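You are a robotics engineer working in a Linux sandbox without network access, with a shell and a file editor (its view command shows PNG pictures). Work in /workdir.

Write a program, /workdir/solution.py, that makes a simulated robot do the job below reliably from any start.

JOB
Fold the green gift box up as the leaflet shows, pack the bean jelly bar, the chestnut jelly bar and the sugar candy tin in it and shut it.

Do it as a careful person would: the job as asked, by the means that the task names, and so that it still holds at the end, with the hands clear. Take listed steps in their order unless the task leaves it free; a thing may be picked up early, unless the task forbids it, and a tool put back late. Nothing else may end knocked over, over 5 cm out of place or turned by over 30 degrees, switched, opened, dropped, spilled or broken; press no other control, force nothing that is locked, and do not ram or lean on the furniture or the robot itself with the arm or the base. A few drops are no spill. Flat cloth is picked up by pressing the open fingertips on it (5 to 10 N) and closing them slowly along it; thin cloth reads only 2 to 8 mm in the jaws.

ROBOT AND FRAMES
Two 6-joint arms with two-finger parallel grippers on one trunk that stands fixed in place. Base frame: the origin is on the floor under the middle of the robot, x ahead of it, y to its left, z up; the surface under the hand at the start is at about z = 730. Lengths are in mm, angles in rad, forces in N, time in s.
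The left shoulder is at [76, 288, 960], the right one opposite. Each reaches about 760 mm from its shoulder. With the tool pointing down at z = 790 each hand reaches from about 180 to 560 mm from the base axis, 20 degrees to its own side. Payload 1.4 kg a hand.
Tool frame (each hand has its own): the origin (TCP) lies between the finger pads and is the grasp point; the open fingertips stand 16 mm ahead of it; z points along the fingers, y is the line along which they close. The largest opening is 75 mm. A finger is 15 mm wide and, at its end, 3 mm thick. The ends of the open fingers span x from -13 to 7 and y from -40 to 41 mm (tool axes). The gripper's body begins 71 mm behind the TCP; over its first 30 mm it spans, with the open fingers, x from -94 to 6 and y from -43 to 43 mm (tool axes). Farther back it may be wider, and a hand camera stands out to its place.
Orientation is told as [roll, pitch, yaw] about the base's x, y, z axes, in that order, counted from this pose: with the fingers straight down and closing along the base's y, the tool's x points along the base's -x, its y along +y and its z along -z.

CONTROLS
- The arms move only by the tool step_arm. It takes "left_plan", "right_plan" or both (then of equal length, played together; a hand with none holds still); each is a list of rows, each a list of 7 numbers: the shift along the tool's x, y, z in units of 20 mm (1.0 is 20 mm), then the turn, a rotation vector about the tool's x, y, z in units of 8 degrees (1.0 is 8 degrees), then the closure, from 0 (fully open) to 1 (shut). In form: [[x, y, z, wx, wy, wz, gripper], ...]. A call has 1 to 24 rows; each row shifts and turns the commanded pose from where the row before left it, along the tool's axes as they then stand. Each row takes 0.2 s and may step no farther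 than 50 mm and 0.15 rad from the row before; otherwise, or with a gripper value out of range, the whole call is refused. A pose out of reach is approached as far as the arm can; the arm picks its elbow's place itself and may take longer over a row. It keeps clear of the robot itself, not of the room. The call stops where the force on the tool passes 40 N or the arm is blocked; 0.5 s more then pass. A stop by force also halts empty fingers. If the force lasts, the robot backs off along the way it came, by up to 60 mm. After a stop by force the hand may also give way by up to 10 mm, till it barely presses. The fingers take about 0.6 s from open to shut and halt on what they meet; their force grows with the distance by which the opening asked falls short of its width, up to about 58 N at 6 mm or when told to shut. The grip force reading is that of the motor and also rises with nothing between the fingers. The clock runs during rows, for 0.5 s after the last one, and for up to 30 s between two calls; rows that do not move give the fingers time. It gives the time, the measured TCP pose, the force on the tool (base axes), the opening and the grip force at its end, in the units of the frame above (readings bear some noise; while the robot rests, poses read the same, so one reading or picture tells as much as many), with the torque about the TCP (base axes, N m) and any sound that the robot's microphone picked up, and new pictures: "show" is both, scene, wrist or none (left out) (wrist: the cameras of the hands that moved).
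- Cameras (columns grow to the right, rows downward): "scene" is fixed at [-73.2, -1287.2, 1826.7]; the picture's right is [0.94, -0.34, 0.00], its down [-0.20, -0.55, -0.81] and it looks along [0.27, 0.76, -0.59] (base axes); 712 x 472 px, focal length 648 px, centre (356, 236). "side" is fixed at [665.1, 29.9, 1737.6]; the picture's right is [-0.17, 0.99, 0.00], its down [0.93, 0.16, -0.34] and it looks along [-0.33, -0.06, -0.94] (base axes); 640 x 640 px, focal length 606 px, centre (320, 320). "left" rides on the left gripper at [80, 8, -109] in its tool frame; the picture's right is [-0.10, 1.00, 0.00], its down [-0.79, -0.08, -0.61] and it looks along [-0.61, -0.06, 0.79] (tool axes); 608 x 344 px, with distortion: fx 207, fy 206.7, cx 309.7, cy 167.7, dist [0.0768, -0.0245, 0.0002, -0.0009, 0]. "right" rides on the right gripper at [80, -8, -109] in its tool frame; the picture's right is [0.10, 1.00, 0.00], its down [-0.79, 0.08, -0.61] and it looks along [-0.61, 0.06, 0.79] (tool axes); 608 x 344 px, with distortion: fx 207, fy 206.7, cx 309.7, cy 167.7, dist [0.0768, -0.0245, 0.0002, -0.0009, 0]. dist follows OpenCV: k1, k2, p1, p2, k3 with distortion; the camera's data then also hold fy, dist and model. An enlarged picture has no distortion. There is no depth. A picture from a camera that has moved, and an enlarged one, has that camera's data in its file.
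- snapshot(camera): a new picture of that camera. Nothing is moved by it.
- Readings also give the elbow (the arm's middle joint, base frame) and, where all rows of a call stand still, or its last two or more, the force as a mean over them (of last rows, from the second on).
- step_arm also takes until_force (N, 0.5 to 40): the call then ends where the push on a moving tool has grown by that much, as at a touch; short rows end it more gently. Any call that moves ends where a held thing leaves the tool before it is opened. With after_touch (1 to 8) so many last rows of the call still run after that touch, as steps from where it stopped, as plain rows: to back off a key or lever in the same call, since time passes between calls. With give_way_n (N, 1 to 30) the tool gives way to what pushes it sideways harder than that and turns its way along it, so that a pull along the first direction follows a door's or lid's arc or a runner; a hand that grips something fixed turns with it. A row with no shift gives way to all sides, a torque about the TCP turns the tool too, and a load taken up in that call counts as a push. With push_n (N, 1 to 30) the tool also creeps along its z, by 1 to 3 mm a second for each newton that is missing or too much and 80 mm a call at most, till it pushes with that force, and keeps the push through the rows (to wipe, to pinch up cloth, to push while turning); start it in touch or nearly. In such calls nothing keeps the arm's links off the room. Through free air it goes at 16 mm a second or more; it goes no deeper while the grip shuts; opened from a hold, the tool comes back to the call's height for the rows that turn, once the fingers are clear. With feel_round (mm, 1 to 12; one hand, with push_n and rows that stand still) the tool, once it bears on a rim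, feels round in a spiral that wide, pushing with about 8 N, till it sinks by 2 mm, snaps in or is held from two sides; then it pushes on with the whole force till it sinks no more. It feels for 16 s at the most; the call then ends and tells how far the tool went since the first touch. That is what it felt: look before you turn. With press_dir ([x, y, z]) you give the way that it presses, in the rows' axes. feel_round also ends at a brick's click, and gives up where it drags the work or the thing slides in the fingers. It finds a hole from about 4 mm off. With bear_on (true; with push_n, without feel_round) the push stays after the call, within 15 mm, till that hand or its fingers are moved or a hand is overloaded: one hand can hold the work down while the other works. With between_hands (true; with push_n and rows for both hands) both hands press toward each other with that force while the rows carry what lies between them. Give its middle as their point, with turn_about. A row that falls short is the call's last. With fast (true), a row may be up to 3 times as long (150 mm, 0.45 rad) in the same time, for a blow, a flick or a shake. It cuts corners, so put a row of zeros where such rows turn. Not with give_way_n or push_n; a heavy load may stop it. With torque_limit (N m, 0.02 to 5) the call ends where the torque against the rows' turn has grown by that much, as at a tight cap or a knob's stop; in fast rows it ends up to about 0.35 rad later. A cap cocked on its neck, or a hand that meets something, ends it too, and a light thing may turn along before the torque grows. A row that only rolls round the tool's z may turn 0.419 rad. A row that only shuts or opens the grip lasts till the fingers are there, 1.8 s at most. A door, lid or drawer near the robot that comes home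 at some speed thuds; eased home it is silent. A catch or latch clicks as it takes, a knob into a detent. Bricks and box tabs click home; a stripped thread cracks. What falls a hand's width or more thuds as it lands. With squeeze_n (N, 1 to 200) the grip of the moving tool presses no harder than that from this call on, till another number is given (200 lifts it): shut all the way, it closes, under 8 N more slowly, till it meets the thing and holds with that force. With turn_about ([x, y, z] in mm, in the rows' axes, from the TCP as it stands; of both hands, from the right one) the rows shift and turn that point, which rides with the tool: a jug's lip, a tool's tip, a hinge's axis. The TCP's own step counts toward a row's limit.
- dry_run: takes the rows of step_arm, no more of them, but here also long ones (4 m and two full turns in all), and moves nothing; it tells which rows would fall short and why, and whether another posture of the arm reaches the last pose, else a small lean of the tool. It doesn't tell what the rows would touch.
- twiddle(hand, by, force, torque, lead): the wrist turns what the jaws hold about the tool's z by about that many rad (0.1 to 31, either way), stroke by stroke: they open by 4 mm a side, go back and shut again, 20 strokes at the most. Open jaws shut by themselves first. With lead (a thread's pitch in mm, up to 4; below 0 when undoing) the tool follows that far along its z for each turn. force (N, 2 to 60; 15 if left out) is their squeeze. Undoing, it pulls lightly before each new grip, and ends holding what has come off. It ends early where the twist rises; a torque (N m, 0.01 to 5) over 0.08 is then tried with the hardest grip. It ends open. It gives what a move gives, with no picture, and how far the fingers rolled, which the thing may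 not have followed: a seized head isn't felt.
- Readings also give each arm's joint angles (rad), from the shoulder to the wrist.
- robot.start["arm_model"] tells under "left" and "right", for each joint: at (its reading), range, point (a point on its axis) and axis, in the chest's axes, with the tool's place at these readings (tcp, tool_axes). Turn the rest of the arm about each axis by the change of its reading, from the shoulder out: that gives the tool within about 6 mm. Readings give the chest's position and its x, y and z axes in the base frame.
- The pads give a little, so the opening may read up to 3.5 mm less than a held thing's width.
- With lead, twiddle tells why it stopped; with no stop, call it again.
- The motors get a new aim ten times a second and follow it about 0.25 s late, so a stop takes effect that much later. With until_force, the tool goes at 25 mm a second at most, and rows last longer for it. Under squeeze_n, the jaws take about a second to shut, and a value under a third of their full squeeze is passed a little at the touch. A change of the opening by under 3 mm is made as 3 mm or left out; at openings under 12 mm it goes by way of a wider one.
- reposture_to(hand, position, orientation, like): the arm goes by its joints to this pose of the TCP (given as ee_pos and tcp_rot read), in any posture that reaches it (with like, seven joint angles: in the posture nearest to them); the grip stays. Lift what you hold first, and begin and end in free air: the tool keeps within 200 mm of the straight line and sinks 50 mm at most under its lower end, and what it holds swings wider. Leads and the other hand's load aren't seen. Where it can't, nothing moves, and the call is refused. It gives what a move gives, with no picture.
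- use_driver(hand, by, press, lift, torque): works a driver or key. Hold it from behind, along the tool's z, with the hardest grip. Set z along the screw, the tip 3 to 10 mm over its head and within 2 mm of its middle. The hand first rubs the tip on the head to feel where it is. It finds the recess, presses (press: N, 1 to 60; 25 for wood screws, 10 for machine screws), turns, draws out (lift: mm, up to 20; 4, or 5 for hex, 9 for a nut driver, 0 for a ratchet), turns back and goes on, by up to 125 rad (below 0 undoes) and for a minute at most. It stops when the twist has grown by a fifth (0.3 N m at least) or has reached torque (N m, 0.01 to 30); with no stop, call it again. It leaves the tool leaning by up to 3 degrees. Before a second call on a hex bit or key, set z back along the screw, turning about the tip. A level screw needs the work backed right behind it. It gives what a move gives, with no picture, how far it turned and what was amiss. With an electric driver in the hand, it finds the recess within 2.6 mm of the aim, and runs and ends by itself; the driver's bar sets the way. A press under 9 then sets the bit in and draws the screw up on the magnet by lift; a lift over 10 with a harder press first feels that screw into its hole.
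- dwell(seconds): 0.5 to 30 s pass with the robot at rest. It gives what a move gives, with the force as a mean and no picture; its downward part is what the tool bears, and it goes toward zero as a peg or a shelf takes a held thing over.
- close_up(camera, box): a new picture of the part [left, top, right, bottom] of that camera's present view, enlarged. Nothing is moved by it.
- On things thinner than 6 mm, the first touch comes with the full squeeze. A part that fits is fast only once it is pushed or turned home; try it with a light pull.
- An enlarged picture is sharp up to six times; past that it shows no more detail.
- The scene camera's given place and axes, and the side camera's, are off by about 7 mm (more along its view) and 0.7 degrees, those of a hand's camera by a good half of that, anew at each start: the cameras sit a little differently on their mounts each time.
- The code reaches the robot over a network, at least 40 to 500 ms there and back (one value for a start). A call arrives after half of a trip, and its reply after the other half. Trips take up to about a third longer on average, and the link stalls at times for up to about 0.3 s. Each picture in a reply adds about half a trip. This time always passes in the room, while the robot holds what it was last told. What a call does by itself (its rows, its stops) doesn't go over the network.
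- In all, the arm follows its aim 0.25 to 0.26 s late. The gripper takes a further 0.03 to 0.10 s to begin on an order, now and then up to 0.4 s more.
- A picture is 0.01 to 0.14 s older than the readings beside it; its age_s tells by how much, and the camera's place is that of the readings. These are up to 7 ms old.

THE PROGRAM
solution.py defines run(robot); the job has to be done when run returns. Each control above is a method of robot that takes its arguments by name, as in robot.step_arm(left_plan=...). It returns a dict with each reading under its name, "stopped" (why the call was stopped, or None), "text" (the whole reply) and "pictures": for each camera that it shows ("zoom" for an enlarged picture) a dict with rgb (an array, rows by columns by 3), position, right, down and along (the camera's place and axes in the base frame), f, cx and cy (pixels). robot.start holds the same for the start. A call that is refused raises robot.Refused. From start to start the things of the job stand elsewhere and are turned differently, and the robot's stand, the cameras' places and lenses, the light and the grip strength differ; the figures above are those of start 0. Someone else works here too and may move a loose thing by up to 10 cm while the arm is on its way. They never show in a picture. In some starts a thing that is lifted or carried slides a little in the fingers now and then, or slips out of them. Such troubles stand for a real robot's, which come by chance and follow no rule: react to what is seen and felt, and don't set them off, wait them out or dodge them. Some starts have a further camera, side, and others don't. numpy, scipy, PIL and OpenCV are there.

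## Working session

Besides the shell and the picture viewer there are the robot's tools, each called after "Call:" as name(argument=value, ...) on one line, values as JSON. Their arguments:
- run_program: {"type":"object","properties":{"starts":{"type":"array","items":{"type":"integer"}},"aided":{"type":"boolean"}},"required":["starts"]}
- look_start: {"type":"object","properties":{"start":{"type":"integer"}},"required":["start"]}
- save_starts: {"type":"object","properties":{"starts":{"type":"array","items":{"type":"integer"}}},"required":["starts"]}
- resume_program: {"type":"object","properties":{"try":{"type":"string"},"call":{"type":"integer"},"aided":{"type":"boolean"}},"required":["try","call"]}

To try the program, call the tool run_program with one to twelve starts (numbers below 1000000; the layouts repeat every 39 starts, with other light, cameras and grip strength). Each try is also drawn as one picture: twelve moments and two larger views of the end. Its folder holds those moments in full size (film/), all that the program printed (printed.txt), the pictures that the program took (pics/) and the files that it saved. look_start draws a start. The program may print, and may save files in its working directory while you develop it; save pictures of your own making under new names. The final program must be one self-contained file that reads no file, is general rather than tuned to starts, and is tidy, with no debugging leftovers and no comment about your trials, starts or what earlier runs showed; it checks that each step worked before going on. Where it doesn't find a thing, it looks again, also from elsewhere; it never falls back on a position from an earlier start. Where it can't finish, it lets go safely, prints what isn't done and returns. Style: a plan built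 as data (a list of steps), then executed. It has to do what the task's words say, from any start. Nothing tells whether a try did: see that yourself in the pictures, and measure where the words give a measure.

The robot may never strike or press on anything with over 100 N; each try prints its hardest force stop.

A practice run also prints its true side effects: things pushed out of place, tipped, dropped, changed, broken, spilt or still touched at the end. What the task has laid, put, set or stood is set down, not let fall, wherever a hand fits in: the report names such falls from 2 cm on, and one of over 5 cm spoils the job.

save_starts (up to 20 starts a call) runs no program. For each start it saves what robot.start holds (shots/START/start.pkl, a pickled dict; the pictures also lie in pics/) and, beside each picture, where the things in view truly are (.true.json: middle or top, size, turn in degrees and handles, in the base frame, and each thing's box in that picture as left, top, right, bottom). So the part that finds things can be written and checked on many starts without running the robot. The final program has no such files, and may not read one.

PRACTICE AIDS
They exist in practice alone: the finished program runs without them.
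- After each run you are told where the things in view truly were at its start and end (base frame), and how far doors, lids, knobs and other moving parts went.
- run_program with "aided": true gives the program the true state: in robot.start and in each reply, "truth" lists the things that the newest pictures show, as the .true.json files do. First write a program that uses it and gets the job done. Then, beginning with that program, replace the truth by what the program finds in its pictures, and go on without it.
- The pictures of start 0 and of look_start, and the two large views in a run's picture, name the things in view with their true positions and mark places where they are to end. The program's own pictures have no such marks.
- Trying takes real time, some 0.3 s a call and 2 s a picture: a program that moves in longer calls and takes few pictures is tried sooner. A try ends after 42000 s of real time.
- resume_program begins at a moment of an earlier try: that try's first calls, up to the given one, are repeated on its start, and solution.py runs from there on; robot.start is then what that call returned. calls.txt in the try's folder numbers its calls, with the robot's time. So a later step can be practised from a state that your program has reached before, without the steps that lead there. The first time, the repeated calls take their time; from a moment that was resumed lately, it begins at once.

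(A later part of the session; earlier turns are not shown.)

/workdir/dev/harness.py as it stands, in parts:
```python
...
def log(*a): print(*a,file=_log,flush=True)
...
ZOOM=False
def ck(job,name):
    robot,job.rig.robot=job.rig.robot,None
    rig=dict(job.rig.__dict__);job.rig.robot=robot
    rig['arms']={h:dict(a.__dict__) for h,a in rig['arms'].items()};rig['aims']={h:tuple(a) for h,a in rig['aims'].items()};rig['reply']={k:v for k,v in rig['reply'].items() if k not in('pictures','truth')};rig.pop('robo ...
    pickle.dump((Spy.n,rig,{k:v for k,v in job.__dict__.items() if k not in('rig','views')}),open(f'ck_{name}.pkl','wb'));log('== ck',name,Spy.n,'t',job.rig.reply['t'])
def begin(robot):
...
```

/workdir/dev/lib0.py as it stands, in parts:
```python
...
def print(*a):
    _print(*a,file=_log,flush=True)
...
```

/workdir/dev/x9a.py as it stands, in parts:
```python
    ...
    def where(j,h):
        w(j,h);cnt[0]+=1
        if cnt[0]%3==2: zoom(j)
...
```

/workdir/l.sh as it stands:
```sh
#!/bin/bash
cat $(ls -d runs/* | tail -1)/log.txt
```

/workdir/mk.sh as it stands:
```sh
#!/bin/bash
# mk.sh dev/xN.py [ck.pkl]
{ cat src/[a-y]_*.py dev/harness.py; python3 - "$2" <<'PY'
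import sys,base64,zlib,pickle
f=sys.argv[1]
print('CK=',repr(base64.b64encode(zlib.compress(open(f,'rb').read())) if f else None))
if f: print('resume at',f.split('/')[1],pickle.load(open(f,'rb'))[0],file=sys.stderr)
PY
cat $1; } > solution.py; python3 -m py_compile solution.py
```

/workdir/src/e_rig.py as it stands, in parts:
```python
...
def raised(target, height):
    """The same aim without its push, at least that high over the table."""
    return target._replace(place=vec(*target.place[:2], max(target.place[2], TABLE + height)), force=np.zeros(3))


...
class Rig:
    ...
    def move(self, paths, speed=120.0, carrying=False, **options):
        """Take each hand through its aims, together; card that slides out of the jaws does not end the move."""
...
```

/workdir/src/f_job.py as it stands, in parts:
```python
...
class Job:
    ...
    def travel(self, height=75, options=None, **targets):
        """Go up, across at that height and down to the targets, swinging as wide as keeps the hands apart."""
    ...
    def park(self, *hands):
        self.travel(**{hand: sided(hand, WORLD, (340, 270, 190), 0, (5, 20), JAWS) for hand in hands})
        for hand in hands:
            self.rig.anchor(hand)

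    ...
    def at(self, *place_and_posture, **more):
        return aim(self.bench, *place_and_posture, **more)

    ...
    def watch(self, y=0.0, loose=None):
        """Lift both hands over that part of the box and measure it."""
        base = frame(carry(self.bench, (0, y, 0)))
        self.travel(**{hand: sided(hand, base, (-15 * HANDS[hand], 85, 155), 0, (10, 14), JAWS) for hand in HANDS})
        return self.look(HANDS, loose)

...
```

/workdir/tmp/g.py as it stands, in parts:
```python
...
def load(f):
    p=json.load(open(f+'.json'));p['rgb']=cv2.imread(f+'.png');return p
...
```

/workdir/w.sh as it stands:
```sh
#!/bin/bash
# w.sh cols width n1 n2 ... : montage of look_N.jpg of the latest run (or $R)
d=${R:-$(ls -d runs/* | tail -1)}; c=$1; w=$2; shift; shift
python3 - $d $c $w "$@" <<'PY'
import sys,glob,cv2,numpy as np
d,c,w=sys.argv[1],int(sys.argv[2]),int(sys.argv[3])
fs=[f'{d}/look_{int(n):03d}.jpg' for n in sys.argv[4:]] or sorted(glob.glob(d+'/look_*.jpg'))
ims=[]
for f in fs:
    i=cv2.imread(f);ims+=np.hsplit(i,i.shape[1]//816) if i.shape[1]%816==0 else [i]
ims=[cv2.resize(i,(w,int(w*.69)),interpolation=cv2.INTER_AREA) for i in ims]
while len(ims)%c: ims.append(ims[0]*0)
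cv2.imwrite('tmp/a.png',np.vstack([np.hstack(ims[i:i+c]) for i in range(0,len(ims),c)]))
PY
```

```bash
cd /workdir; cat src/e_rig.py
```

```text
# ---------------------------------------------------------------- moving and looking

class Unfinished(Exception):
    """A step could not be done."""


class Halted(Exception):
    """A move was cut short."""


# A place for a point of the tool, with the tool's axes, the jaws' gap and the force to push with.
Aim = namedtuple("Aim", "place axes gap force point")


def aim(base, place, yaw=0.0, lean=(0, 0), gap=0.0, force=(0, 0, 0), finger=0):
    """An aim given in the frame base; lean tips the wrist toward its x and y, finger picks a pad by its side."""
    axes = turn(np.radians([-lean[1], lean[0], 0])) @ rz(yaw) @ DOWN
    return Aim(carry(base, place), base[:3, :3] @ axes, gap, base[:3, :3] @ vec(*force), TIP + (0, finger * gap / 2, 0))


def tool_frame(target):
    return frame(target.place - target.axes @ target.point, target.axes)


def blend(a, b, t):
    mixed = Aim(*(x + (y - x) * t for x, y in zip(a, b)))
    angles = [Rotation.from_matrix(target.axes @ DOWN).as_euler("XYZ") for target in (a, b)]
    return mixed._replace(axes=Rotation.from_euler("XYZ", angles[0] + (angles[1] - angles[0]) * t).as_matrix() @ DOWN)


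def raised(target, height):
    """The same aim without its push, at least that high over the table."""
    return target._replace(place=vec(*target.place[:2], max(target.place[2], TABLE + height)), force=np.zeros(3))


WORLD = frame((0, 0, TABLE))


class Rig:
    """The robot, moved by where its hands truly are."""

    def __init__(self, robot):
        self.robot, self.reply = robot, robot.start
        self.arms = {hand: Arm(hand, robot.start) for hand in HANDS}
        self.aims = {hand: self.reached(hand) for hand in HANDS}
        self.clicks = 0

    def joints(self, hand):
        return backward(hand, read_frame(self.reply, hand))

    def tool(self, hand):
        return self.arms[hand].tool(self.joints(hand))

    def gap(self, hand):
        return float(np.clip(self.reply[hand + "_grip_width"], 0, JAWS))

    def reached(self, hand):
        T = self.tool(hand)
        return Aim(carry(T, TIP), T[:3, :3], self.gap(hand), np.zeros(3), TIP)

    def eased(self, hand, target):
        """The target, leaned as little as it takes to bring it within the arm's reach."""
        leans = [(0, 0)] + [(size * x, size * y) for size in range(5, 41, 5) for x, y in ((-1, 0), (0, 1), (0, -1), (1, 0))]
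        options = (target._replace(axes=turn(np.radians([-y, x, 0])) @ target.axes) for x, y in leans)
        return next((option for option in options if self.room(hand, option) > 1), target)

    def room(self, hand, target):
        return self.arms[hand].room(tool_frame(target), target.force, target.point)

    def bulk(self, hand, target):
        """The room that an arm takes up at that aim, but for the fingertips."""
        arm, T, points = self.arms[hand], tool_frame(target), hand_cloud(round(target.gap))
        links = arm_cloud(hand, arm.motors(T, target.force, target.point))
        return np.vstack([carry(T, points[points[:, 2] < -10]), links])

    def clearance(self, paths):
        """How near the arms come to each other between the first and the last but one of these aims."""
        nearest = 30
        for stage, t in product(range(len(next(iter(paths.values()))) - 2), np.linspace(0.15, 0.85, 6)):
            left, right = (self.bulk(hand, blend(*paths[hand][stage:stage + 2], t) if hand in paths else self.aims[hand]) for hand in HANDS)
            nearest = min(nearest, cKDTree(left).query(right, distance_upper_bound=30)[0].min())
        return round(nearest)

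    def posture(self, hand, place, force, obstacles):
        """The easiest way for the shut fingers to press on a place while the hand keeps clear of the obstacles."""
        tree = cKDTree(obstacles)

        def merit(yaw, lean):
            target = aim(frame(), place, yaw, lean, 0, force)
            points = self.bulk(hand, target)
            clear = min(tree.query(points, distance_upper_bound=25)[0].min(), points[:, 2].min() - TABLE, 25)
            return min(clear - 10, 3 * self.room(hand, target)) + clear / 5 - np.hypot(*lean) / 8 - abs(yaw) / 40, target

        s = HANDS[hand]
        choices = product(s * np.arange(-90, 61, 30), product((-20, -10, 0, 10), s * np.arange(0, 41, 10)))
        m, c = max(((merit(*choice), choice) for choice in choices), key=lambda option: option[0][0]); log('   posture', hand, round(m[0]), int(c[0]), vec(*c[1]))
        return m[1]

    def row_count(self, hand, a, b, speed):
        swing = np.abs(backward(hand, tool_frame(b)) - backward(hand, tool_frame(a)))
        seconds = max(np.linalg.norm(b.place - a.place) / speed,
                      np.linalg.norm(rotvec(a.axes.T @ b.axes)) / 0.6, swing[5] / 0.6, swing[:3].max() / 0.7,
                      np.linalg.norm(b.force - a.force) / 15, abs(b.gap - a.gap) / (2 * speed))
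        return max(1, int(np.ceil(seconds / 0.2)))

    def rows(self, hand, targets):
        arm, rows = self.arms[hand], []
        before = arm.motors(tool_frame(self.aims[hand]), self.aims[hand].force, self.aims[hand].point)
        for target in targets:
            q = arm.motors(tool_frame(target), target.force, target.point)
            arm.heading = np.clip(arm.heading + (q - before) / FRICTION, -1, 1)
            step = inverse(arm.command) @ forward(hand, q + FRICTION * arm.heading)
            shift, twist = step[:3, 3], rotvec(step[:3, :3])
            shift *= min(1, 49 / (np.linalg.norm(shift) + 1e-9))
            twist *= min(1, 0.148 / (np.linalg.norm(twist) + 1e-9))
            rows.append(np.r_[shift / 20, np.degrees(twist) / 8, np.clip(1 - target.gap / JAWS, 0, 1)].tolist())
            arm.command, before = arm.command @ frame(shift, turn(twist)), q
        return rows

    def move(self, paths, speed=120.0, carrying=False, **options):
        """Take each hand through its aims, together; card that slides out of the jaws does not end the move."""
        tracks = {hand: [] for hand in paths}
        for stage in zip(*paths.values()):
            starts = [tracks[hand][-1] if tracks[hand] else self.aims[hand] for hand in paths]
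            count = max(self.row_count(*leg, speed) for leg in zip(paths, starts, stage))
            for hand, a, b in zip(paths, starts, stage):
                tracks[hand] += [blend(a, b, (k + 1) / count) for k in range(count)]
        length, done, restarts = len(next(iter(tracks.values()))), 0, 0
        while done < length:
            count = int(np.ceil((length - done) / np.ceil((length - done) / 21)))
            stop = self.play({hand: track[done:done + count] for hand, track in tracks.items()}, options)
            if stop:
                restarts += 1
                if carrying or restarts > 3 or "held thing" not in stop:
                    raise Halted(stop)
                count = int(np.clip(int(re.search(r"row (\d+)", stop)[1]) - 2, 0, count - 1))
                self.aims.update({hand: track[done + count] for hand, track in tracks.items()})
            done += count

    def play(self, tracks, options):
        """Send one call's worth of aims; returns why it was cut short, if it was."""
        plans = {}
        for hand, track in tracks.items():
            targets = [blend(self.aims[hand], track[0], 0.35)] + track
            targets[-1:] = [blend(targets[-2], targets[-1], t) for t in (0.6, 0.9, 1)]
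            plans[hand + "_plan"] = self.rows(hand, targets)
            self.aims[hand] = targets[-1]
        self.reply = self.robot.step_arm(**plans, **options)
        self.clicks += "click" in self.reply["text"]
        stop = self.reply["stopped"] or ("a pose was out of reach" if "out of reach" in self.reply["text"] else None)
        if stop:
            for hand in tracks:
                self.arms[hand].command, self.arms[hand].adrift = read_frame(self.reply, hand), True
        return stop

    def anchor(self, hand):
        """In free air, make the robot's own command equal to the one that is kept here."""
        arm = self.arms[hand]
        if arm.adrift:
            angles = Rotation.from_matrix(arm.command[:3, :3] @ DOWN).as_euler("xyz")
            try:
                self.reply = self.robot.reposture_to(hand=hand, position=arm.command[:3, 3].tolist(),
                                                     orientation=angles.tolist(), like=self.reply[hand + "_joint angles"])
                arm.adrift = False
            except self.robot.Refused:
                pass

    def wait(self, seconds):
        self.reply = self.robot.dwell(seconds=seconds)
        self.clicks += "click" in self.reply["text"]

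    def view(self, hand, margin=3):
        """A picture from that hand's camera, with the hands masked."""
        arm = self.arms[hand]
        view = View(self.robot.snapshot(camera=hand)["pictures"][hand])
        view.hand, view.joints = hand, backward(hand, view.camera @ inverse(arm.read_mount))
        view.camera = arm.tool(view.joints) @ arm.mount()
        for other in HANDS:
            own = other == hand
            pieces = hand_pieces(self.gap(other)) + ([] if own else [corners((-20, 100), (-22, 22), (-150, -95))])
            for piece in pieces:
                view.hide(carry(arm.tool(view.joints) if own else self.tool(other), piece), margin if own else 2 * margin)
        if self.aims[hand].force.any():
            view.doubt = 3 * view.doubt
        return view
```

```bash
cd /workdir; cat src/f_job.py
```

```text
# ---------------------------------------------------------------- the job

OTHER = {"left": "right", "right": "left"}

# A line on the table in the bench frame, with the hand that works across it and how that hand is turned.
Line = namedtuple("Line", "hand point outward yaw tilt")
Stroke = namedtuple("Stroke", "path speed hold", defaults=[0])


def cis(deg):
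    return np.exp(1j * np.radians(deg))


def underside(radius, fold):
    """A point under a flap that is folded so far, as out from its crease + up * 1j."""
    return (radius - 0.5j * CARD) * cis(fold) + 0.5j * CARD


def sided(hand, base, place, yaw=0.0, lean=(0, 0), gap=0.0, force=(0, 0, 0), finger=0):
    """An aim written for the left hand, mirrored for the right one."""
    s = HANDS[hand]
    return aim(base, vec(*place) * (1, s, 1), s * yaw, (lean[0], s * lean[1]), gap, vec(*force) * (1, s, 1), s * finger)


class Job:
    def __init__(self, robot):
        self.rig = Rig(robot)
        self.box, self.folds = None, dict(FLAT)

    def move(self, speed=120.0, options=None, **paths):
        return self.rig.move(paths, speed, **(options or {}))

    def travel(self, height=75, options=None, **targets):
        """Go up, across at that height and down to the targets, swinging as wide as keeps the hands apart."""
        def route(width):
            paths = {}
            for hand, target in targets.items():
                start, end = raised(self.rig.aims[hand], height), raised(target, height)
                wide = [via._replace(place=blend(start, end, t).place + (0, width * HANDS[hand], 0)) for via, t in ((start, 0.1), (end, 0.9))]
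                paths[hand] = [self.rig.eased(hand, via) for via in [start] + wide * bool(width) + [end, target]]
            return paths

        routes = []
        for width in (0, 30, 60, 100, 150):
            routes.append((self.rig.clearance(route(width)), -width))
            if routes[-1][0] > 14:
                break
        self.move(160, options, **route(-max(routes)[1]))

    def park(self, *hands):
        self.travel(**{hand: sided(hand, WORLD, (340, 270, 190), 0, (5, 20), JAWS) for hand in hands})
        for hand in hands:
            self.rig.anchor(hand)

    def survey(self):
        """Find the blank and use it as a target to learn where the hands truly are."""
        rig = self.rig
        self.park(*HANDS)
        sightings, views = [], {hand: [rig.view(hand, 10)] for hand in HANDS}
        for hand in HANDS:
            sighting = sight_blank(views[hand][0], search_blank(views[hand][0]))
            if sighting:
                sightings.append(sighting)
        view, relative, _ = sightings[0]
        T = view.camera @ inverse(relative)
        self.box = frame((T[0, 3], T[1, 3], TABLE), rz(np.degrees(np.arctan2(T[1, 0], T[0, 0]))))
        self.box, _ = calibrate(rig.arms, sightings, self.box, [])
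        middle = frame(np.clip(carry(self.box, (30, 0, 0)), (370, -70, TABLE), (430, 70, TABLE)))
        poses = [((0, 100, 130), 0, (15, 10)), ((-20, 70, 100), -75, (0, -5)), ((20, -10, 90), -15, (-20, 30)),
                 ((-10, 50, 100), 55, (5, 25))]
        for hand in HANDS:
            for place, yaw, lean in poses:
                self.move(160, **{hand: [sided(hand, middle, place, yaw, lean, JAWS)]})
                view = rig.view(hand, 10)
                views[hand].append(view)
                sighting = sight_blank(view, [self.box]) or sight_blank(view, search_blank(view))
                if sighting:
                    sightings.append(sighting)
            self.park(hand)
        self.box, _ = calibrate(rig.arms, sightings, self.box, [])
        for _ in range(2):
            marks = [(views[hand][0], finger_marks(rig.arms[hand], views[hand])) for hand in HANDS]
            self.box, misfit = calibrate(rig.arms, sightings, self.box, marks)
        rig.aims = {hand: rig.reached(hand) for hand in HANDS}
        log('misfit', misfit)

    @property
    def bench(self):
        """The working frame: under the middle of the floor panel, x toward the left side, y toward the front wall."""
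        return level(self.box) @ frame(R=rz(90))

    def at(self, *place_and_posture, **more):
        return aim(self.bench, *place_and_posture, **more)

    def look(self, hands, loose=None):
        """Measure the box anew from these hands; loose gives the range of each crease that may have moved far."""
        views = [self.rig.view(hand) for hand in hands]
        fit = track_blank(views, self.box, self.folds, loose or {})
        show(self, views, fit)
        if trusted(fit):
            self.box, self.folds = fit.box, fit.folds
        return trusted(fit)

    def slide(self, goal):
        """With a fingertip of each hand on the flat blank, slide and turn it to the goal."""
        poses = between(level(self.box), goal)
        spots = slide_spots(poses)
        paths = {}
        for hand, spot in zip(HANDS, spots):
            places = np.array([carry(pose, spot) for pose in poses]) - (0, 0, TABLE)
            drags = 2.2 * unit(np.gradient(places, axis=0) + 1e-6)
            paths[hand] = [aim(WORLD, place, 0, (-5, 18 * HANDS[hand]), 0, drag + (0, 0, -5))
                           for place, drag in zip(places, drags)]
        self.travel(**{hand: raised(path[0], 12) for hand, path in paths.items()})
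        self.move(40, **{hand: [path[0]._replace(force=vec(0, 0, -5))] for hand, path in paths.items()})
        self.move(60, **paths)
        self.move(40, **{hand: [path[-1]._replace(force=vec(0, 0, -5)), raised(path[-1], 12)] for hand, path in paths.items()})
        self.box = goal

    def watch(self, y=0.0, loose=None):
        """Lift both hands over that part of the box and measure it."""
        base = frame(carry(self.bench, (0, y, 0)))
        self.travel(**{hand: sided(hand, base, (-15 * HANDS[hand], 85, 155), 0, (10, 14), JAWS) for hand in HANDS})
        return self.look(HANDS, loose)

    def work(self, hand, strokes, spot, shapes=(), press=18):
        """Pin the card at spot with the other hand while this one makes its strokes."""
        rig, holder = self.rig, OTHER[hand]
        strokes = [stroke._replace(path=[rig.eased(hand, target) for target in stroke.path]) for stroke in strokes]
        obstacles = [rig.bulk(hand, target) for stroke in strokes for target in stroke.path[::2] + stroke.path[-1:]]
        obstacles += [blank_cloud(*shape) for shape in [(self.box, self.folds), *shapes]]
        place = carry(self.bench, (*spot, CARD))
        press = min(press, SHOULDER_TORQUE / np.linalg.norm(place[:2] - (80, 290 * HANDS[holder])))
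        pin = rig.posture(holder, place, -press * UP, np.vstack(obstacles))
        touch, first = raised(pin, 0), strokes[0].path[0]
        self.travel(**{hand: first, holder: raised(pin, 25)})
        self.move(50, **{holder: [touch, pin]})
        for path, speed, hold in strokes:
            counter = [pin._replace(force=vec(*-0.55 * target.force[:2], -press)) for target in path]
            self.move(speed, **{hand: path, holder: counter})
            where(self, hand)
            if hold:
                rig.wait(hold)
        self.move(50, **{holder: [touch, raised(pin, 20)]})

    def pad(self, line, place, lean, gap, force=0j, finger=1):
        """An aim for the outer (1) or inner (-1) finger pad; place and force are given as out from the line + up * 1j."""
        outward = vec(*line.outward, 0)
        side = finger * np.sign(rz(line.yaw)[:, 1] @ outward)
        return self.at(vec(*line.point, place.imag) + place.real * outward, line.yaw,
                       (lean * outward - line.tilt * rz(line.yaw)[:, 0])[:2], gap, force.real * outward + force.imag * UP, side)

    def heave(self, line, length, spot, angle, bite=7.0, follow=0.8, lean=8):
        """Pin a lying flap and lift the far edge of the blank by friction, so that the flap's crease takes a set."""
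        def pose(fold, inward, onward, clear=0.0):
            return self.pad(line, underside(length + clear, fold), lean - follow * fold, 64, complex(-inward, onward) * cis(fold))

        load = 0.2 + 200 / length
        hinge = about(carry(self.bench, (*line.point, 0)), turn(self.bench[:3, :3] @ np.cross((*line.outward, 0), UP) * np.radians(angle)))
        self.work(line.hand, [
            Stroke([raised(pose(0, 0, 0, 6), 12), pose(0, 0, -3, 4), pose(0, bite + 1, -4), pose(0, bite, -3)], 40),
            Stroke([pose(fold, bite, load * min(1, fold / 13)) for fold in (0.3, 1, 3, *np.linspace(8, angle, 6))], 45),
            Stroke([pose(2 * angle / 3, bite, load), pose(angle / 3, bite, 0), pose(angle / 3, 0, 0), pose(angle / 3, 0, 0, 20)], 80),
        ], spot, [(hinge @ self.box, self.folds)])

    def rock(self, wall, name, spot, angle, thickness=CARD, follow=0.7):
        """Pin a lying flap and tip the box over its crease by a standing wall, so that the crease takes a set."""
        pivot, axis = carry(self.box, PANELS[name][1]), -self.box[:3, :3] @ np.radians(PANELS[name][2])

        def pose(tip, gap, height=22):
            target = self.pad(wall, height * 1j, 0, gap, finger=0)
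            return target._replace(place=carry(about(pivot, turn(tip * axis)), target.place),
                                   axes=turn(follow * tip * axis) @ target.axes)

        shut, rest = thickness - 2.2, angle / 4
        self.work(wall.hand, [
            Stroke([pose(0, 44, 55), pose(0, 44), pose(0, shut)], 50, 0.5),
            Stroke([pose(tip, shut) for tip in np.linspace(0, angle, 6)[1:]], 60, 1),
            Stroke([pose(tip, shut) for tip in np.linspace(angle, rest, 4)[1:]] + [pose(rest, 30), pose(rest, 30, 60)], 70),
        ], spot, [(about(pivot, turn(angle * axis)) @ self.box, self.folds)], 14)

    def sweep(self, line, name, length, torque, spot, end, hold=0, lean=15):
        """Put a finger under a flap that stands off the table and fold it to end."""
        start, radius = self.folds[name], length - 12

        def pose(fold, clear=0.0, load=1.0):
            lever = length if fold < 90 - lean else radius
            tip = underside(lever, fold)
            if fold < 90 - lean:
                tip -= min(tip.imag - 2.5, 12) * cis(90 - lean)
            rise = min(90 - fold, lean + 5)
            force = load * torque * np.interp(fold, (start - 3, start + 10, 128, 160), (0, 1, 1, 1.7)) / (lever * cis(fold + rise).imag)
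            return self.pad(line, tip + clear, lean, 64, -force * cis(-rise))

        back = min(end, 100)
        self.work(line.hand, [
            Stroke([raised(pose(start, 10, 0), 12), pose(start, 8, 0)] + [pose(fold) for fold in np.linspace(start, (start + end) / 2, 12)], 30),
            Stroke([pose(fold) for fold in np.linspace((start + end) / 2 + 4, end, 14)], 30, hold),
            Stroke([pose(fold, 0, load) for fold, load in zip(np.linspace(end, back, 4), (0.8, 0.6, 0.5, 0.4))]
                   + [pose(back - 25, 8, 0), raised(pose(back - 25, 12, 0), length + 15)], 60),
        ], spot, [(self.box, {**self.folds, name: fold}) for fold in (min(end, 90), end)])

    def tuck(self, hand, name, spot, end, hold=0):
        """Swing a standing ear inward, pushing low on it with the flat or the back of the shut fingers."""
        u, v = np.sign(PANELS[name][1][:2])
        upright = {**self.folds, PANELS[name][0]: 86}

        def pose(fold, clear=0.0, force=1.1):
            T = inverse(self.bench) @ panel_frames(self.box, {**upright, name: fold})[name]
            outward = unit(vec(*-T[:2, 2], 0))
            yaw = HANDS[hand] * np.clip(v * (fold - 90), 0, 65)
            back, flat = rz(yaw).T[:2]
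            place = carry(T, (u * 94, v * 94, 0)) + outward * (7 * abs(outward @ back) + 3.5 * abs(outward @ flat) + clear)
            return self.at(place, yaw, (3 * outward + 12 * (outward @ flat) * flat)[:2], 0, -force * outward)

        start = self.folds[name]
        self.work(hand, [
            Stroke([pose(start - 15, 12, 0)] + [pose(fold) for fold in np.linspace(start, end, 17)], 40, hold),
            Stroke([pose(end - 20, 0, 0.7), pose(100, 0, 0), pose(80, 4, 0), raised(pose(80, 6, 0), 60)], 60),
        ], spot, [(self.box, {**self.folds, name: end})], 14)

    def roll(self, line, spot):
        """Raise the front wall, bend the inner wall over it with one finger and pinch it home against the other."""
        wall, bend = self.folds["front wall"], self.folds["wall top"] + self.folds["inner wall"]

        def pose(wall, bend, push, clear=0.0):
            way, top = wall + bend, underside(40.9, wall)
            lean = np.interp(way, (60, 130, 180, 210), (35, 20, 18, 0))
            edge = 40.9 * cis(wall) + 6.9 * cis(wall + min(0.8 * bend, 90)) + underside(39.4, way)
            tip = edge - min(13, edge.imag - 3) * cis(max(way, 101 - lean)) + np.interp(way, (120, 180), (3, 0)) + clear
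            gap = np.interp(bend, (0, 30, 80, 120), (-6, 10, 6, 0)) + (top - tip).real / cis(lean).real
            force = push * cis(90 + max(way, 90))
            return self.pad(line, tip, lean, max(gap, 0), complex(min(force.real, 0), force.imag), -1)

        def astride(gap, outer=CARD / 2, force=0j):
            return self.pad(line, outer - gap + 9j, 0, gap, force, -1)

        rise = [pose(wall, bend, 0, 12), pose(wall, bend, 0)] + [pose(fold, bend, 1) for fold in np.linspace(wall + 12, 90, 8)]
        over = [pose(90, 12, 2.5), pose(90, 26, 4.5), pose(90, 45, 5.2), pose(90, 60, 5.6), pose(90, 75, 6), pose(90, 90, 7)]
        ease = [pose(86, 70, 2), pose(80, 50, 0)]
        down = [pose(86, 75, 3.5), pose(88, 90, 6), pose(88, 100, 7), pose(89, 115, 7.5), pose(90, 130, 8.5)]
        self.work(line.hand, [Stroke(rise + over, 40), Stroke(ease, 30), Stroke(down + [astride(28, force=-8j), astride(24, force=-2j)], 25)],
                  spot, [(self.box, {**self.folds, "front wall": 90, "wall top": top}) for top in (45, 90)])
        self.park(OTHER[line.hand])
        crown, apart = self.pad(line, -6 + 44j, 0, 0, -17j, 0), astride(20, 6.5)
        self.move(20, **{line.hand: [astride(6, -0.5)]}); where(self, line.hand)
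        self.move(20, {"squeeze_n": 12}, **{line.hand: [astride(6, -0.5, -17j)] * 8}); where(self, line.hand)
        self.move(80, {"squeeze_n": 200}, **{line.hand: [astride(6, -0.5, -8j), apart, raised(apart, 52), raised(crown, 52), raised(crown, 0), crown, crown]}); where(self, line.hand)
        self.move(60, **{line.hand: [raised(crown, 0), raised(crown, 60)]})
```

```bash
cd /workdir; cat dev/harness.py dev/x15.py dev/x14.py dev/x9.py; cat dev/mock.py
```

```text
# ---- dev harness
import pickle, base64, time
np.set_printoptions(precision=1,suppress=True,linewidth=200)
_log=open('log.txt','w')
def log(*a): print(*a,file=_log,flush=True)
SHORT={'left side':'LS','right side':'RS','left front ear':'LFE','right front ear':'RFE','left back ear':'LBE','right back ear':'RBE','front wall':'FW','wall top':'WT','inner wall':'IW','back wall':'BW','lid':'LID','lid flap':'FLAP','left lid wing':'LW','right lid wing':'RW'}
STD=('t:','stops so far','left_','right_','left joints','right joints','chest','truth','picture','Picture')
class Spy:
    n=0;truth={};fresh={}
    def __init__(s,r): s._r=r;s.start=r.start;s.Refused=r.Refused
    def __getattr__(s,k):
        def f(**kw):
            r=getattr(s._r,k)(**kw)
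            if k!='dry_run': Spy.n+=1
            if k not in('snapshot','close_up'):
                for l in r['text'].split('\n'):
                    if not l.startswith(STD): log('   !!',Spy.n,l[:250])
            for t in r.get('truth') or []: Spy.truth[t['name']]=t;Spy.fresh[t['name']]=Spy.n
            return r
        return f
def show(job,views,fit):
    ims=[]
    fr=panel_frames(fit.box,fit.folds)
    for v,c in zip(views,fit.cameras):
        im=cv2.resize(np.clip(v.rgb*1.25,0,255).astype(np.uint8),None,fx=2,fy=2,interpolation=cv2.INTER_CUBIC);e=match_edges(v,c,fr,3)
        for q,o in zip(v.project(e.point),e.found&(abs(e.offset)<1.2)): cv2.circle(im,tuple(np.round(q*2+.5).astype(int)),1,(255,255,0) if o else (255,0,0),-1)
        cv2.putText(im,str(Spy.n),(210,30),0,1,(255,0,255),2);ims.append(im[:560,200:1016])
    cv2.imwrite(f'look_{Spy.n:03d}.jpg',np.hstack(ims)[...,::-1])
    tr=lambda n:Spy.truth['green gift box '+n]['now'] if Spy.fresh.get('green gift box '+n,-9)>=Spy.n-len(views) else None
    b=Spy.truth.get('green gift box')
    log(f'  look {Spy.n} hit {fit.hits.sum()}/{fit.misses.sum()} box',fit.box[:3,3],np.degrees(rotvec(fit.box[:3,:3])),b and (b['centre'],b['yaw']+90,b['tilt']),' '.join(f"{SHORT[n]}{a:.0f}"+(f"({tr(n):.0f})" if tr(n) is not None else '') for n,a in fit.folds.items() if abs(a)>2.5 or abs(tr(n) or 0)>2.5))
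def where(job,h,tag=''):
    r=job.rig;a=r.aims[h];I=inverse(job.box)
    log('  ',tag,Spy.n,h,'at',carry(I,carry(r.tool(h),a.point)),'aim',carry(I,a.place),'F',I[:3,:3]@r.reply[h+'_contact_force'],'gap',r.gap(h))
    if ZOOM: zoom(job)
ZOOM=False
def ck(job,name):
    robot,job.rig.robot=job.rig.robot,None
    rig=dict(job.rig.__dict__);job.rig.robot=robot
    rig['arms']={h:dict(a.__dict__) for h,a in rig['arms'].items()};rig['aims']={h:tuple(a) for h,a in rig['aims'].items()};rig['reply']={k:v for k,v in rig['reply'].items() if k not in('pictures','truth')};rig.pop('robot')
    pickle.dump((Spy.n,rig,{k:v for k,v in job.__dict__.items() if k not in('rig','views')}),open(f'ck_{name}.pkl','wb'));log('== ck',name,Spy.n,'t',job.rig.reply['t'])
def begin(robot):
    if not CK: return Job(Spy(robot))
    import zlib
    Spy.n,rig,d=pickle.loads(zlib.decompress(base64.b64decode(CK)))
    sp=Spy(robot);sp.start=dict(rig['reply'],pictures={h:dict(position=[0,0,0],right=[1,0,0],down=[0,1,0],along=[0,0,1]) for h in HANDS})
    job=Job(sp);job.__dict__.update(d)
    for h,a in rig.pop('arms').items(): job.rig.arms[h].__dict__.update(a)
    rig['aims']={h:Aim(*a) for h,a in rig['aims'].items()};job.rig.__dict__.update(rig)
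    if type(robot).__name__=='Mock': robot.attach(job)
    return job
_cams={}
def zoom(job,cam='scene',at=(0,0,30),half=170):
    if cam not in _cams: _cams[cam]=View(job.rig.robot.snapshot(camera=cam)['pictures'][cam])
    v=_cams[cam];P=carry(job.box,at);uv=v.pixels(P);k=half*v.focal[0]/carry(inverse(v.camera),P)[2];H,W=v.clear.shape
    r=job.rig.robot.close_up(camera=cam,box=[int(max(0,uv[0]-k)),int(max(0,uv[1]-k*.7)),int(min(W,uv[0]+k)),int(min(H,uv[1]+k*.7))])
    im=r['pictures']['zoom']['rgb'][...,::-1].copy();cv2.putText(im,str(Spy.n),(10,30),0,1,(255,0,255),2);cv2.imwrite(f'look_{Spy.n:03d}.jpg',im)
    b=Spy.truth.get('green gift box')
    log('  zoom',Spy.n,b and (b['centre'],b['yaw']+90,b['tilt']),' '.join(f"{SHORT[n[15:]]}{t['now']:.0f}" for n,t in Spy.truth.items() if abs(t.get('now',0))>1.5 and Spy.fresh[n]==Spy.n))
def peek(job,cam,at,half=14):
    """close-up by a hand camera of a bench point"""
    rig=job.rig;T=rig.tool(cam)@rig.arms[cam].mount();p=carry(inverse(T),carry(job.bench,at));n=p[:2]/p[2];r2=n@n
    uv=n*(1+.0768*r2-.0245*r2*r2)*207+(309.7,167.7);k=max(half*207/p[2],16)
    r=rig.robot.close_up(camera=cam,box=[int(max(0,uv[0]-k*1.45)),int(max(0,uv[1]-k)),int(min(608,uv[0]+k*1.45)),int(min(344,uv[1]+k))])
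    im=r['pictures']['zoom']['rgb'][...,::-1].copy();im=(255*(im/255.)**.6).astype(np.uint8);cv2.putText(im,str(Spy.n),(10,30),0,1,(255,0,255),2);cv2.imwrite(f'look_{Spy.n:03d}.jpg',im)
ang=lambda n:Spy.truth['green gift box '+n]['now']
def run(robot):
    global ZOOM
    job=begin(robot);rig=job.rig
    try:
        for hand,name,spot in [('left','left front ear',(0,-80)),('left','right front ear',(0,-80)),('right','left back ear',(0,85)),('right','right back ear',(0,85))]:
            job.tuck(hand,name,spot,148,6);job.folds[name]=85;job.watch(0,{name:(-20,110)})
        ck(job,'ears')
        job.rock(Line('right',(-82,-35),(-1,0),90,30),'front wall',(-10,76),46);job.folds['front wall']=10;job.watch(0,{'front wall':(0,40)})
        job.sweep(Line('left',(81.5,25),(1,0),-90,15),'left side',41.2,40,(0,-35),95);job.folds['left side']=86;job.watch(0)
        ck(job,'fw');ZOOM=True
        job.roll(Line('left',(0,59.1),(0,1),0,0),(0,-45));job.folds.update({n:90 for n in('front wall','wall top','inner wall','left side','right side')});job.watch(0)
        ck(job,'roll')
    except Halted as e: log('HALT',e)
def run(robot):
    global ZOOM
    job=begin(robot);rig=job.rig;ZOOM=True
    try:
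        L=Line('left',(0,59.1),(0,1),0,0)
        job.roll(L,(0,-70));job.folds.update({n:90 for n in('front wall','wall top','inner wall','left side','right side')});job.watch(0)
        ck(job,'roll')
    except Halted as e: log('HALT',e)
def run(robot):
    global ZOOM
    job=begin(robot);rig=job.rig;ZOOM=True
    try:
        job.heave(Line('right',(81.5,-12),(-1,0),90,20),204.2,(110,12),42,7,.6);job.folds['left side']=14;job.watch(0,{'left side':(0,30)})
        job.heave(Line('left',(-81.5,12),(1,0),-90,3),203.2,(-110,-12),42,4,.6);job.folds['right side']=14;job.watch(0,{'right side':(0,30)})
        ck(job,'set')
        job.sweep(Line('left',(81.5,25),(1,0),-90,15),'left side',41.2,150,(0,-25),145,8);job.folds['left side']=82;job.watch(0,{'left side':(0,120)})
        job.sweep(Line('right',(-81.5,-25),(-1,0),90,20),'right side',41.2,150,(0,25),145,8);job.folds['right side']=82;job.watch(0,{'right side':(0,120)})
        ck(job,'sides')
    except Halted as e: log('HALT',e)
# offline kinematic check of solution.py (needs a checkpoint)
import os,sys
os.makedirs('/workdir/tmp/mock',exist_ok=True);os.chdir('/workdir/tmp/mock')
exec(open('/workdir/solution.py').read())
from scipy.spatial import cKDTree,ConvexHull
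def cloud(gap):
    out=[]
    for p in hand_pieces(gap)+[corners((68,95),(-14,14),(-128,-98)),corners((-20,70),(-5,5),(-150,-125))]:
        t=np.linspace(0,1,6)[:,None,None,None];out.append((p[:,None]*t+p[None]*(1-t)).reshape(-1,3))
    return np.unique(np.round(np.vstack(out)/4)*4,axis=0)
CL={g:cloud(g) for g in range(0,76,15)}
_g=corners(np.arange(-150,242,3),np.arange(-123,124,3),[1.5]);PTS={n:_g[inside(p[3],_g[:,:2])] for n,p in PANELS.items()};OWN=[SHORT.get(n,n) for n,P in PTS.items() for _ in P]
class Mock:
    class Refused(Exception): pass
    start={}
    def attach(s,job): s.job=job;s.cmd={h:a.command.copy() for h,a in job.rig.arms.items()};s.g={h:job.rig.aims[h].gap for h in HANDS};s.t=job.rig.reply['t'];s.prev=dict(job.rig.aims)
    def rep(s):
        r=dict(t=s.t,text='t:',stopped=None)
        for h in HANDS:
            a=s.job.rig.aims[h];T=forward(h,s.job.rig.arms[h].motors(tool_frame(a)))
            r.update({h+'_ee_pos':T[:3,3],h+'_tcp_rot':Rotation.from_matrix(T[:3,:3]@DOWN).as_euler('xyz'),h+'_grip_width':s.g[h],h+'_contact_force':-a.force,h+'_joint angles':[0]*7})
        return r
    def step_arm(s,**kw):
        for h in HANDS:
            for row in kw.get(h+'_plan',[]): s.g[h]=75*(1-row[6])
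            if h+'_plan' in kw: n=len(kw[h+'_plan']);assert n<=24
        s.t+=.2*n+.7;msg={}
        for t in np.linspace(.1,1,10):
            C={}
            for h in HANDS:
                a=TR[h][min(len(TR[h])-1,int(t*len(TR[h])))] if h+'_plan' in kw else s.job.rig.aims[h]
                T=tool_frame(a);q=np.degrees(backward(h,T));C[h]=carry(T,CL[int(round(a.gap/15))*15])
                if s.job.rig.arms[h].room(T)<0: msg[h+'q']=(round(s.job.rig.arms[h].room(T)),q.round())
                if a.force.any():
                    qq=s.job.rig.arms[h].motors(T,a.force,a.point)
                    if np.degrees(np.minimum(qq-JOINT_LOW,JOINT_HIGH-qq)).min()<-3: msg[h+'fq']=np.degrees(qq).round()
                body=C[h][CL[int(round(a.gap/15))*15][:,2]<-30]
                if body[:,2].min()<742: msg[h+'table']=round(body[:,2].min()-730)
                fr=panel_frames(s.job.box,s.job.folds);body=C[h][CL[int(round(a.gap/15))*15][:,2]<-12]
                d,k=cKDTree(np.vstack([carry(fr[n],P) for n,P in PTS.items()])).query(body)
                if d.min()<6: msg[h+' '+OWN[k[d.argmin()]]]=(round(d.min()),carry(inverse(T),body[d.argmin()]).round())
                C[h]=np.vstack([C[h],s.job.rig.bulk(h,a)])
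            d=cKDTree(C['left']).query(C['right'])[0].min()
            if d<14: msg['hands']=min(msg.get('hands',99),round(d))
        if msg: print('call',Spy.n+1,msg)
        return s.rep()
    def snapshot(s,**k): return s.rep()
    def dwell(s,seconds): s.t+=seconds;return s.rep()
    def reposture_to(s,**kw): return s.rep()
TR={};_rows=Rig.rows
def rows(self,hand,targets): TR[hand]=targets;return _rows(self,hand,targets)
Rig.rows=rows
def _look(self,hands,*a,**k): Spy.n+=len(hands);return True
Job.look=_look
def zoom(*a,**k): Spy.n+=1
peek=zoom
import collections;Spy.truth=collections.defaultdict(lambda:collections.defaultdict(int))
if '-v' in sys.argv: log=lambda *a:print(*a) if len(a)<10 else 0
m=Mock();run(m);print('mock ok t=%.0f'%m.t)
```

```bash
cd /workdir; ./l.sh | tail -30; ls runs/052_start17 | head -60; ./w.sh 3 560 196 198 200 202 204 207 2>/dev/null; ls tmp | head -100
```

```text
    159 right at [ 72.8 -46.8  58. ] aim [ 73.3 -46.8  60.2] F [-0.8  1.5 -0.2] gap 0.0
  look 163 hit 558/54 box [385.7  75.6 729.6] [ -0.   -0.1 -76. ] ([400.0, 75.0, 732.0], -76.0, 0) LS78(77) LFE87(88) LBE88(90) RS82(82) RFE83(85) RBE85(86) RW3
== ck ears 163 t 423.4
   posture left 3 30 [-20.  30.]
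    166 right at [ 34.7 -82.6  20.2] aim [ 35.  -82.   22.4] F [ 1.1 -3.8  2.2] gap 2.1
    168 right at [  5.6 -82.8  71.6] aim [ -8.7 -82.   83.7] F [ 4.5 -3.2 -5. ] gap 2.1
    170 right at [ 21.9 -81.5  77.3] aim [ 21.4 -82.   78. ] F [ 0.9 -0.3 -0.8] gap 30.0
  look 174 hit 558/53 box [385.6  74.2 729.7] [ -0.1   0.  -76.7] ([400.0, 74.0, 732.0], -76.0, 0) FW10(12) LS79(77) LFE87(87) LBE88(90) RS88(88) RFE83(84) RBE81(77) RW3
   posture right 10 0 [-10. -30.]
    177 left at [-27.   80.7  31.5] aim [-25.   84.6  31. ] F [-0.9  0.  -0.7] gap 63.1
    178 left at [-26.4  80.6  31.8] aim [-25.   80.4  31.1] F [ 0.1  3.9 -0.7] gap 63.1
    179 left at [-24.3 106.5  59.4] aim [-25.  105.8  56.6] F [ 3.5  5.4 -0.4] gap 63.1
  look 183 hit 569/42 box [386.3  75.4 729.7] [ -0.   -0.  -76.6] ([401.0, 75.0, 732.0], -76.0, 0) FW11(12) LS87(86) LFE87(87) LBE88(90) RS88(88) RFE84(84) RBE78(77) RW3
== ck fw 183 t 483.7
   posture right 13 0 [-10. -20.]
    187 left at [-28.3  -1.   42.1] aim [-26.1  -0.   46.3] F [0.5 0.1 2.7] gap 39.8
  zoom 189 ([401.0, 75.0, 731.0], -76.0, 0) LFE89 LBE90 LS88 RBE77 FW83 RS88 WT87 IW12 RFE89
    190 left at [-51.9  -1.   69.7] aim [-49.4  -0.   69.2] F [ 0.4  0.6 -0.1] gap 28.5
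  zoom 191 ([401.0, 75.0, 731.0], -76.0, 0) LFE88 LBE90 LS86 RBE77 FW71 RS88 WT57 IW3 RFE88
   !! 192 stopped in row 23 (left hand): the held thing left the tool; the commanded pose is now the measured one
    193 left at [-37.1  -1.3   7. ] aim [-36.6  -0.    9.3] F [-0.6 -1.9 -2. ] gap 24.2
  zoom 194 ([401.0, 74.0, 732.0], -77.0, 0) LFE89 LBE90 LS88 RBE77 FW88 RS89 WT76 IW82 RFE89
    198 left at [-53.4  -0.7   8.2] aim [-52.6  -0.    9.3] F [1.  0.3 0.1] gap 8.6
  zoom 199 ([401.0, 75.0, 732.0], -77.0, 0) LFE90 LBE90 LS88 RBE77 FW90 RS89 WT71 IW109 RFE90
    200 left at [-54.2  -1.3   2.3] aim [-52.6  -0.    9.3] F [ 0.7  1.3 13.5] gap 8.6
  zoom 201 ([401.0, 76.0, 732.0], -77.0, 0) LFE90 LBE90 LS88 RBE77 FW90 RS89 WT72 IW108 RFE90
    202 left at [-55.4   0.1  41.9] aim [-53.1  -0.   44.3] F [ 0.8  0.8 17.5] gap 0.0
  zoom 203 ([400.0, 77.0, 732.0], -77.0, 0) LFE90 LBE90 LS88 RBE77 FW90 RS89 WT70 IW107 RFE90
  look 207 hit 402/32 box [385.7  77.3 729.8] [  0.1   0.  -76.7] ([400.0, 77.0, 732.0], -77.0, 0) FW89(90) WT90(70) IW90(107) LS89(88) LFE87(90) LBE88(90) RS90(89) RFE84(90) RBE76(77) RW3(1)
== ck roll 207 t 538.2
calls.txt
ck_ears.pkl
ck_fw.pkl
ck_roll.pkl
film
film.png
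log.txt
look_133.jpg
look_143.jpg
look_153.jpg
look_163.jpg
look_174.jpg
look_183.jpg
look_189.jpg
look_191.jpg
look_194.jpg
look_199.jpg
look_201.jpg
look_203.jpg
look_207.jpg
pics
printed.txt
solution.py
018_start17
a.png
b.png
cal.pkl
cal1.py
cal2.py
cal3.pkl
cal3.py
cal4.py
cal5.pkl
cal5.py
cal6.py
cal7.py
g.py
k.py
mock
o.py
q.py
q2.py
q3.py
r1.py
r2.py
t.py
vis0.py
```

```bash
cd /workdir; python3 - <<'E'
import json,glob
f=sorted(glob.glob('shots/17/pics/*scene*.true.json')+glob.glob('shots/17/*scene*.true.json'))
print(f)
d=json.load(open(f[0]))
for t in (d if isinstance(d,list) else d.get('things',d)):
    print(json.dumps(t)[:420])
E
```

```text
['shots/17/pics/000_scene.true.json']
{"name": "green gift box", "centre": [393.0, 41.0, 731.0], "size": [163.0, 118.0, 3.0], "yaw": -78.0, "tilt": 0, "foot_top_z": [730.0, 733.0], "box": [369, 245, 450, 307]}
{"name": "bean jelly bar", "centre": [400.0, 340.0, 739.0], "size": [74.0, 30.0, 18.0], "yaw": -83.0, "tilt": 0, "foot_top_z": [730.0, 748.0], "box": [304, 349, 343, 395]}
{"name": "green gift box inside", "top": [394.0, 41.0, 733.0], "size": [136.0, 81.0], "yaw": -78.0}
{"name": "chestnut jelly bar", "centre": [511.0, 240.0, 739.0], "size": [74.0, 30.0, 18.0], "yaw": -125.0, "tilt": 0, "foot_top_z": [730.0, 748.0], "box": [277, 296, 323, 326]}
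{"name": "sugar candy tin", "centre": [324.0, -154.0, 739.0], "size": [47.0, 47.0, 18.0], "yaw": -108.0, "tilt": 0, "foot_top_z": [730.0, 748.0], "box": [470, 222, 493, 241]}
{"name": "green gift box inner wall", "centre": [268.0, 15.0, 731.0], "handles": [[256.0, 13.0, 731.0]], "moves": "turns", "axis": [-0.2, 0.98, 0.0], "pivot": [288.0, 19.0, 731.0], "now": -0.0, "shut_open": [90.0, 0.0], "box": [461, 260, 495, 314]}
{"name": "green gift box wall top", "centre": [291.0, 20.0, 731.0], "moves": "turns", "axis": [-0.2, 0.98, 0.0], "pivot": [295.0, 21.0, 731.0], "now": -0.0, "shut_open": [90.0, 0.0], "box": [458, 260, 474, 311]}
{"name": "green gift box front wall", "centre": [315.0, 25.0, 731.0], "moves": "turns", "axis": [-0.2, 0.98, 0.0], "pivot": [335.0, 29.0, 731.0], "now": -0.0, "shut_open": [90.0, 0.0], "box": [434, 255, 472, 311]}
{"name": "green gift box right front ear", "centre": [333.0, -75.0, 731.0], "handles": [[313.0, -75.0, 731.0]], "moves": "turns", "axis": [-0.2, 0.98, 0.0], "pivot": [359.0, -71.0, 731.0], "now": -0.0, "shut_open": [90.0, 0.0], "box": [449, 245, 478, 260]}
{"name": "green gift box left side", "centre": [372.0, 141.0, 731.0], "moves": "turns", "axis": [0.98, 0.2, 0.0], "pivot": [376.0, 121.0, 731.0], "now": 0.0, "shut_open": [90.0, 0.0], "box": [364, 294, 432, 321]}
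{"name": "green gift box left back ear", "centre": [450.0, 157.0, 731.0], "handles": [[468.0, 152.0, 731.0]], "moves": "turns", "axis": [0.2, -0.98, 0.0], "pivot": [427.0, 153.0, 731.0], "now": 0.0, "shut_open": [90.0, 0.0], "box": [340, 290, 370, 308]}
{"name": "green gift box left front ear", "centre": [293.0, 124.0, 731.0], "handles": [[275.0, 112.0, 731.0]], "moves": "turns", "axis": [-0.2, 0.98, 0.0], "pivot": [317.0, 130.0, 731.0], "now": -0.0, "shut_open": [90.0, 0.0], "box": [428, 307, 462, 324]}
{"name": "green gift box right side", "centre": [413.0, -59.0, 731.0], "moves": "turns", "axis": [-0.98, -0.2, 0.0], "pivot": [409.0, -39.0, 731.0], "now": 0.0, "shut_open": [90.0, 0.0], "box": [394, 235, 453, 255]}
{"name": "green gift box left lid wing", "centre": [528.0, 162.0, 731.0], "handles": [[535.0, 174.0, 731.0]], "moves": "turns", "axis": [0.98, 0.2, 0.0], "pivot": [528.0, 147.0, 731.0], "now": 0.0, "shut_open": [90.0, 0.0], "box": [296, 278, 345, 295]}
{"name": "green gift box back wall", "centre": [471.0, 57.0, 731.0], "moves": "turns", "axis": [0.2, -0.98, 0.0], "pivot": [451.0, 53.0, 731.0], "now": -0.0, "shut_open": [90.0, 0.0], "box": [347, 243, 392, 294]}
{"name": "green gift box right back ear", "centre": [491.0, -43.0, 731.0], "handles": [[507.0, -36.0, 731.0]], "moves": "turns", "axis": [0.2, -0.98, 0.0], "pivot": [468.0, -49.0, 731.0], "now": 0.0, "shut_open": [90.0, 0.0], "box": [374, 233, 398, 246]}
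```

```bash
cd /workdir; ./w.sh 3 600 194 199 203 207; ls start0/pics pics | head -30; find . -iname '*leaf*' | head; python3 - <<'E'
import json,glob
d=json.load(open('shots/17/pics/000_scene.true.json'))
names=set()
for f in glob.glob('shots/*/pics/*.true.json'):
    for t in json.load(open(f)):
        if t['name'] not in names:
            names.add(t['name']); 
            print(t['name'],t.get('shut_open'),t.get('size'))
E
```

```text
pics:

start0/pics:
000_left.json
000_left.png
000_right.json
000_right.png
000_scene.json
000_scene.png
000_side.json
000_side.pngTraceback (most recent call last):
  File "<stdin>", line 6, in <module>
TypeError: string indices must be integers, not 'str'
```

View /workdir/tmp/a.png

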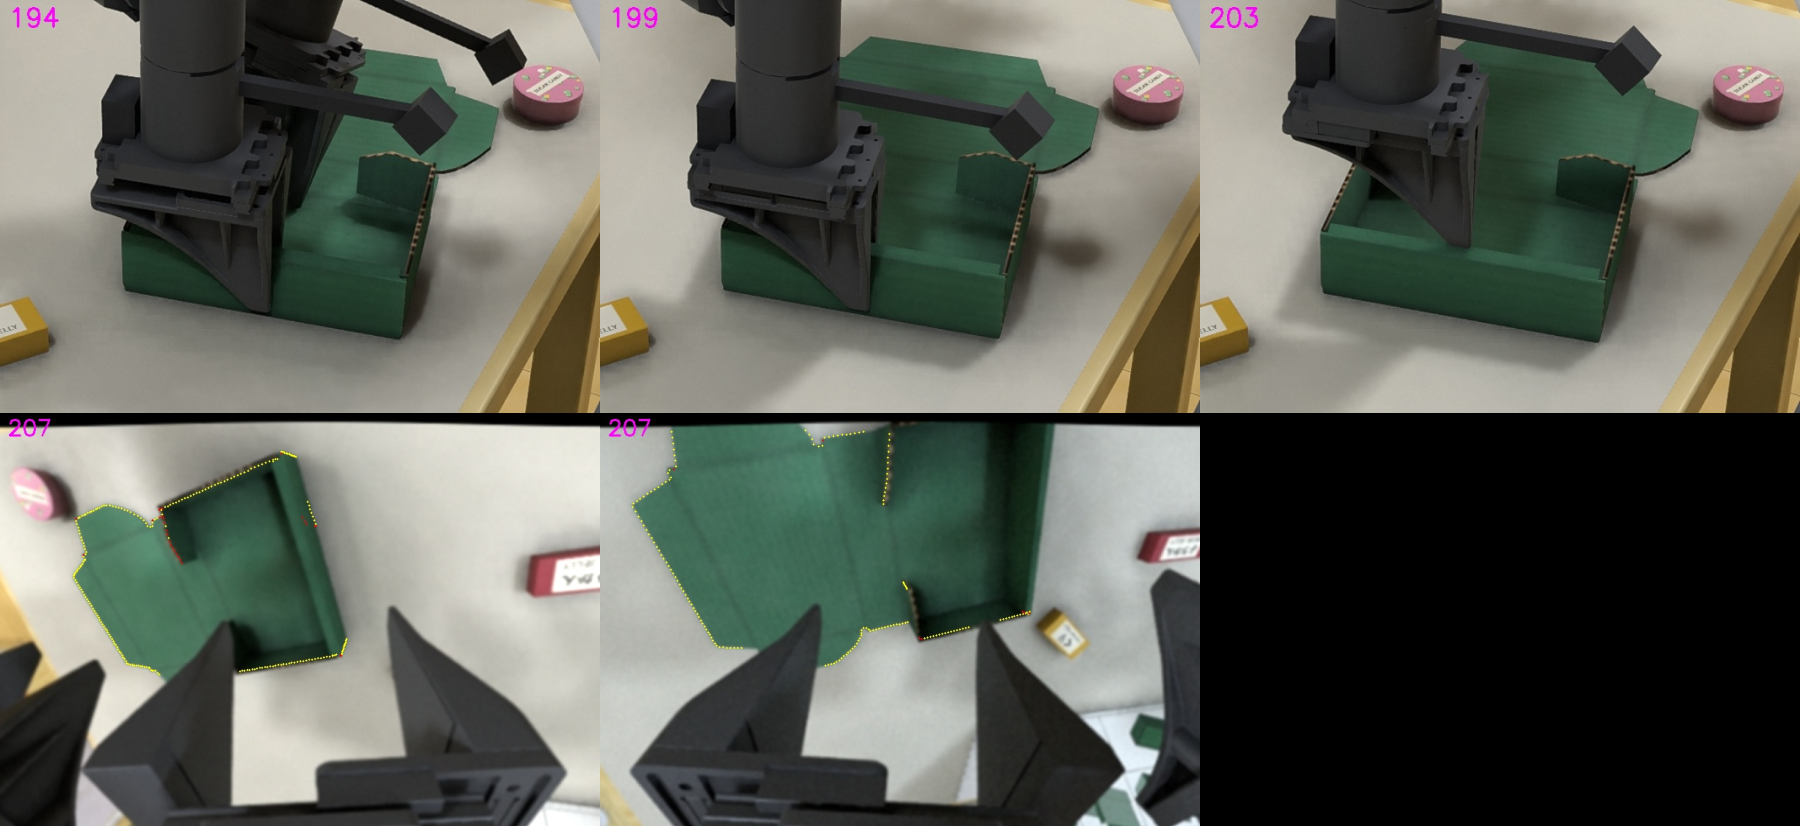

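```bash
cd /workdir; cat > dev/x16.py <<'E'
def run(robot):
    global ZOOM
    job=begin(robot);rig=job.rig;ZOOM=True
    try:
        job.park('right')
        for y,yaw,F in [(51,0,17),(53,-90,17),(53,-90,22),(50,0,22)]:
            crown=job.at((0,y,46),yaw,(0,0),0,(0,0,-F))
            job.travel(left=raised(crown,56))
            job.move(40,left=[raised(crown,0),crown,crown]);where(job,'left')
            job.move(60,left=[raised(crown,0),raised(crown,60)]);where(job,'left')
            if rig.clicks: break
        job.watch(0)
        ck(job,'roll')
    except Halted as e: log('HALT',e)
E
./mk.sh dev/x16.py runs/052_start17/ck_roll.pkl && python3 dev/mock.py
```

```text
mock ok t=584resume at 052_start17 207
```

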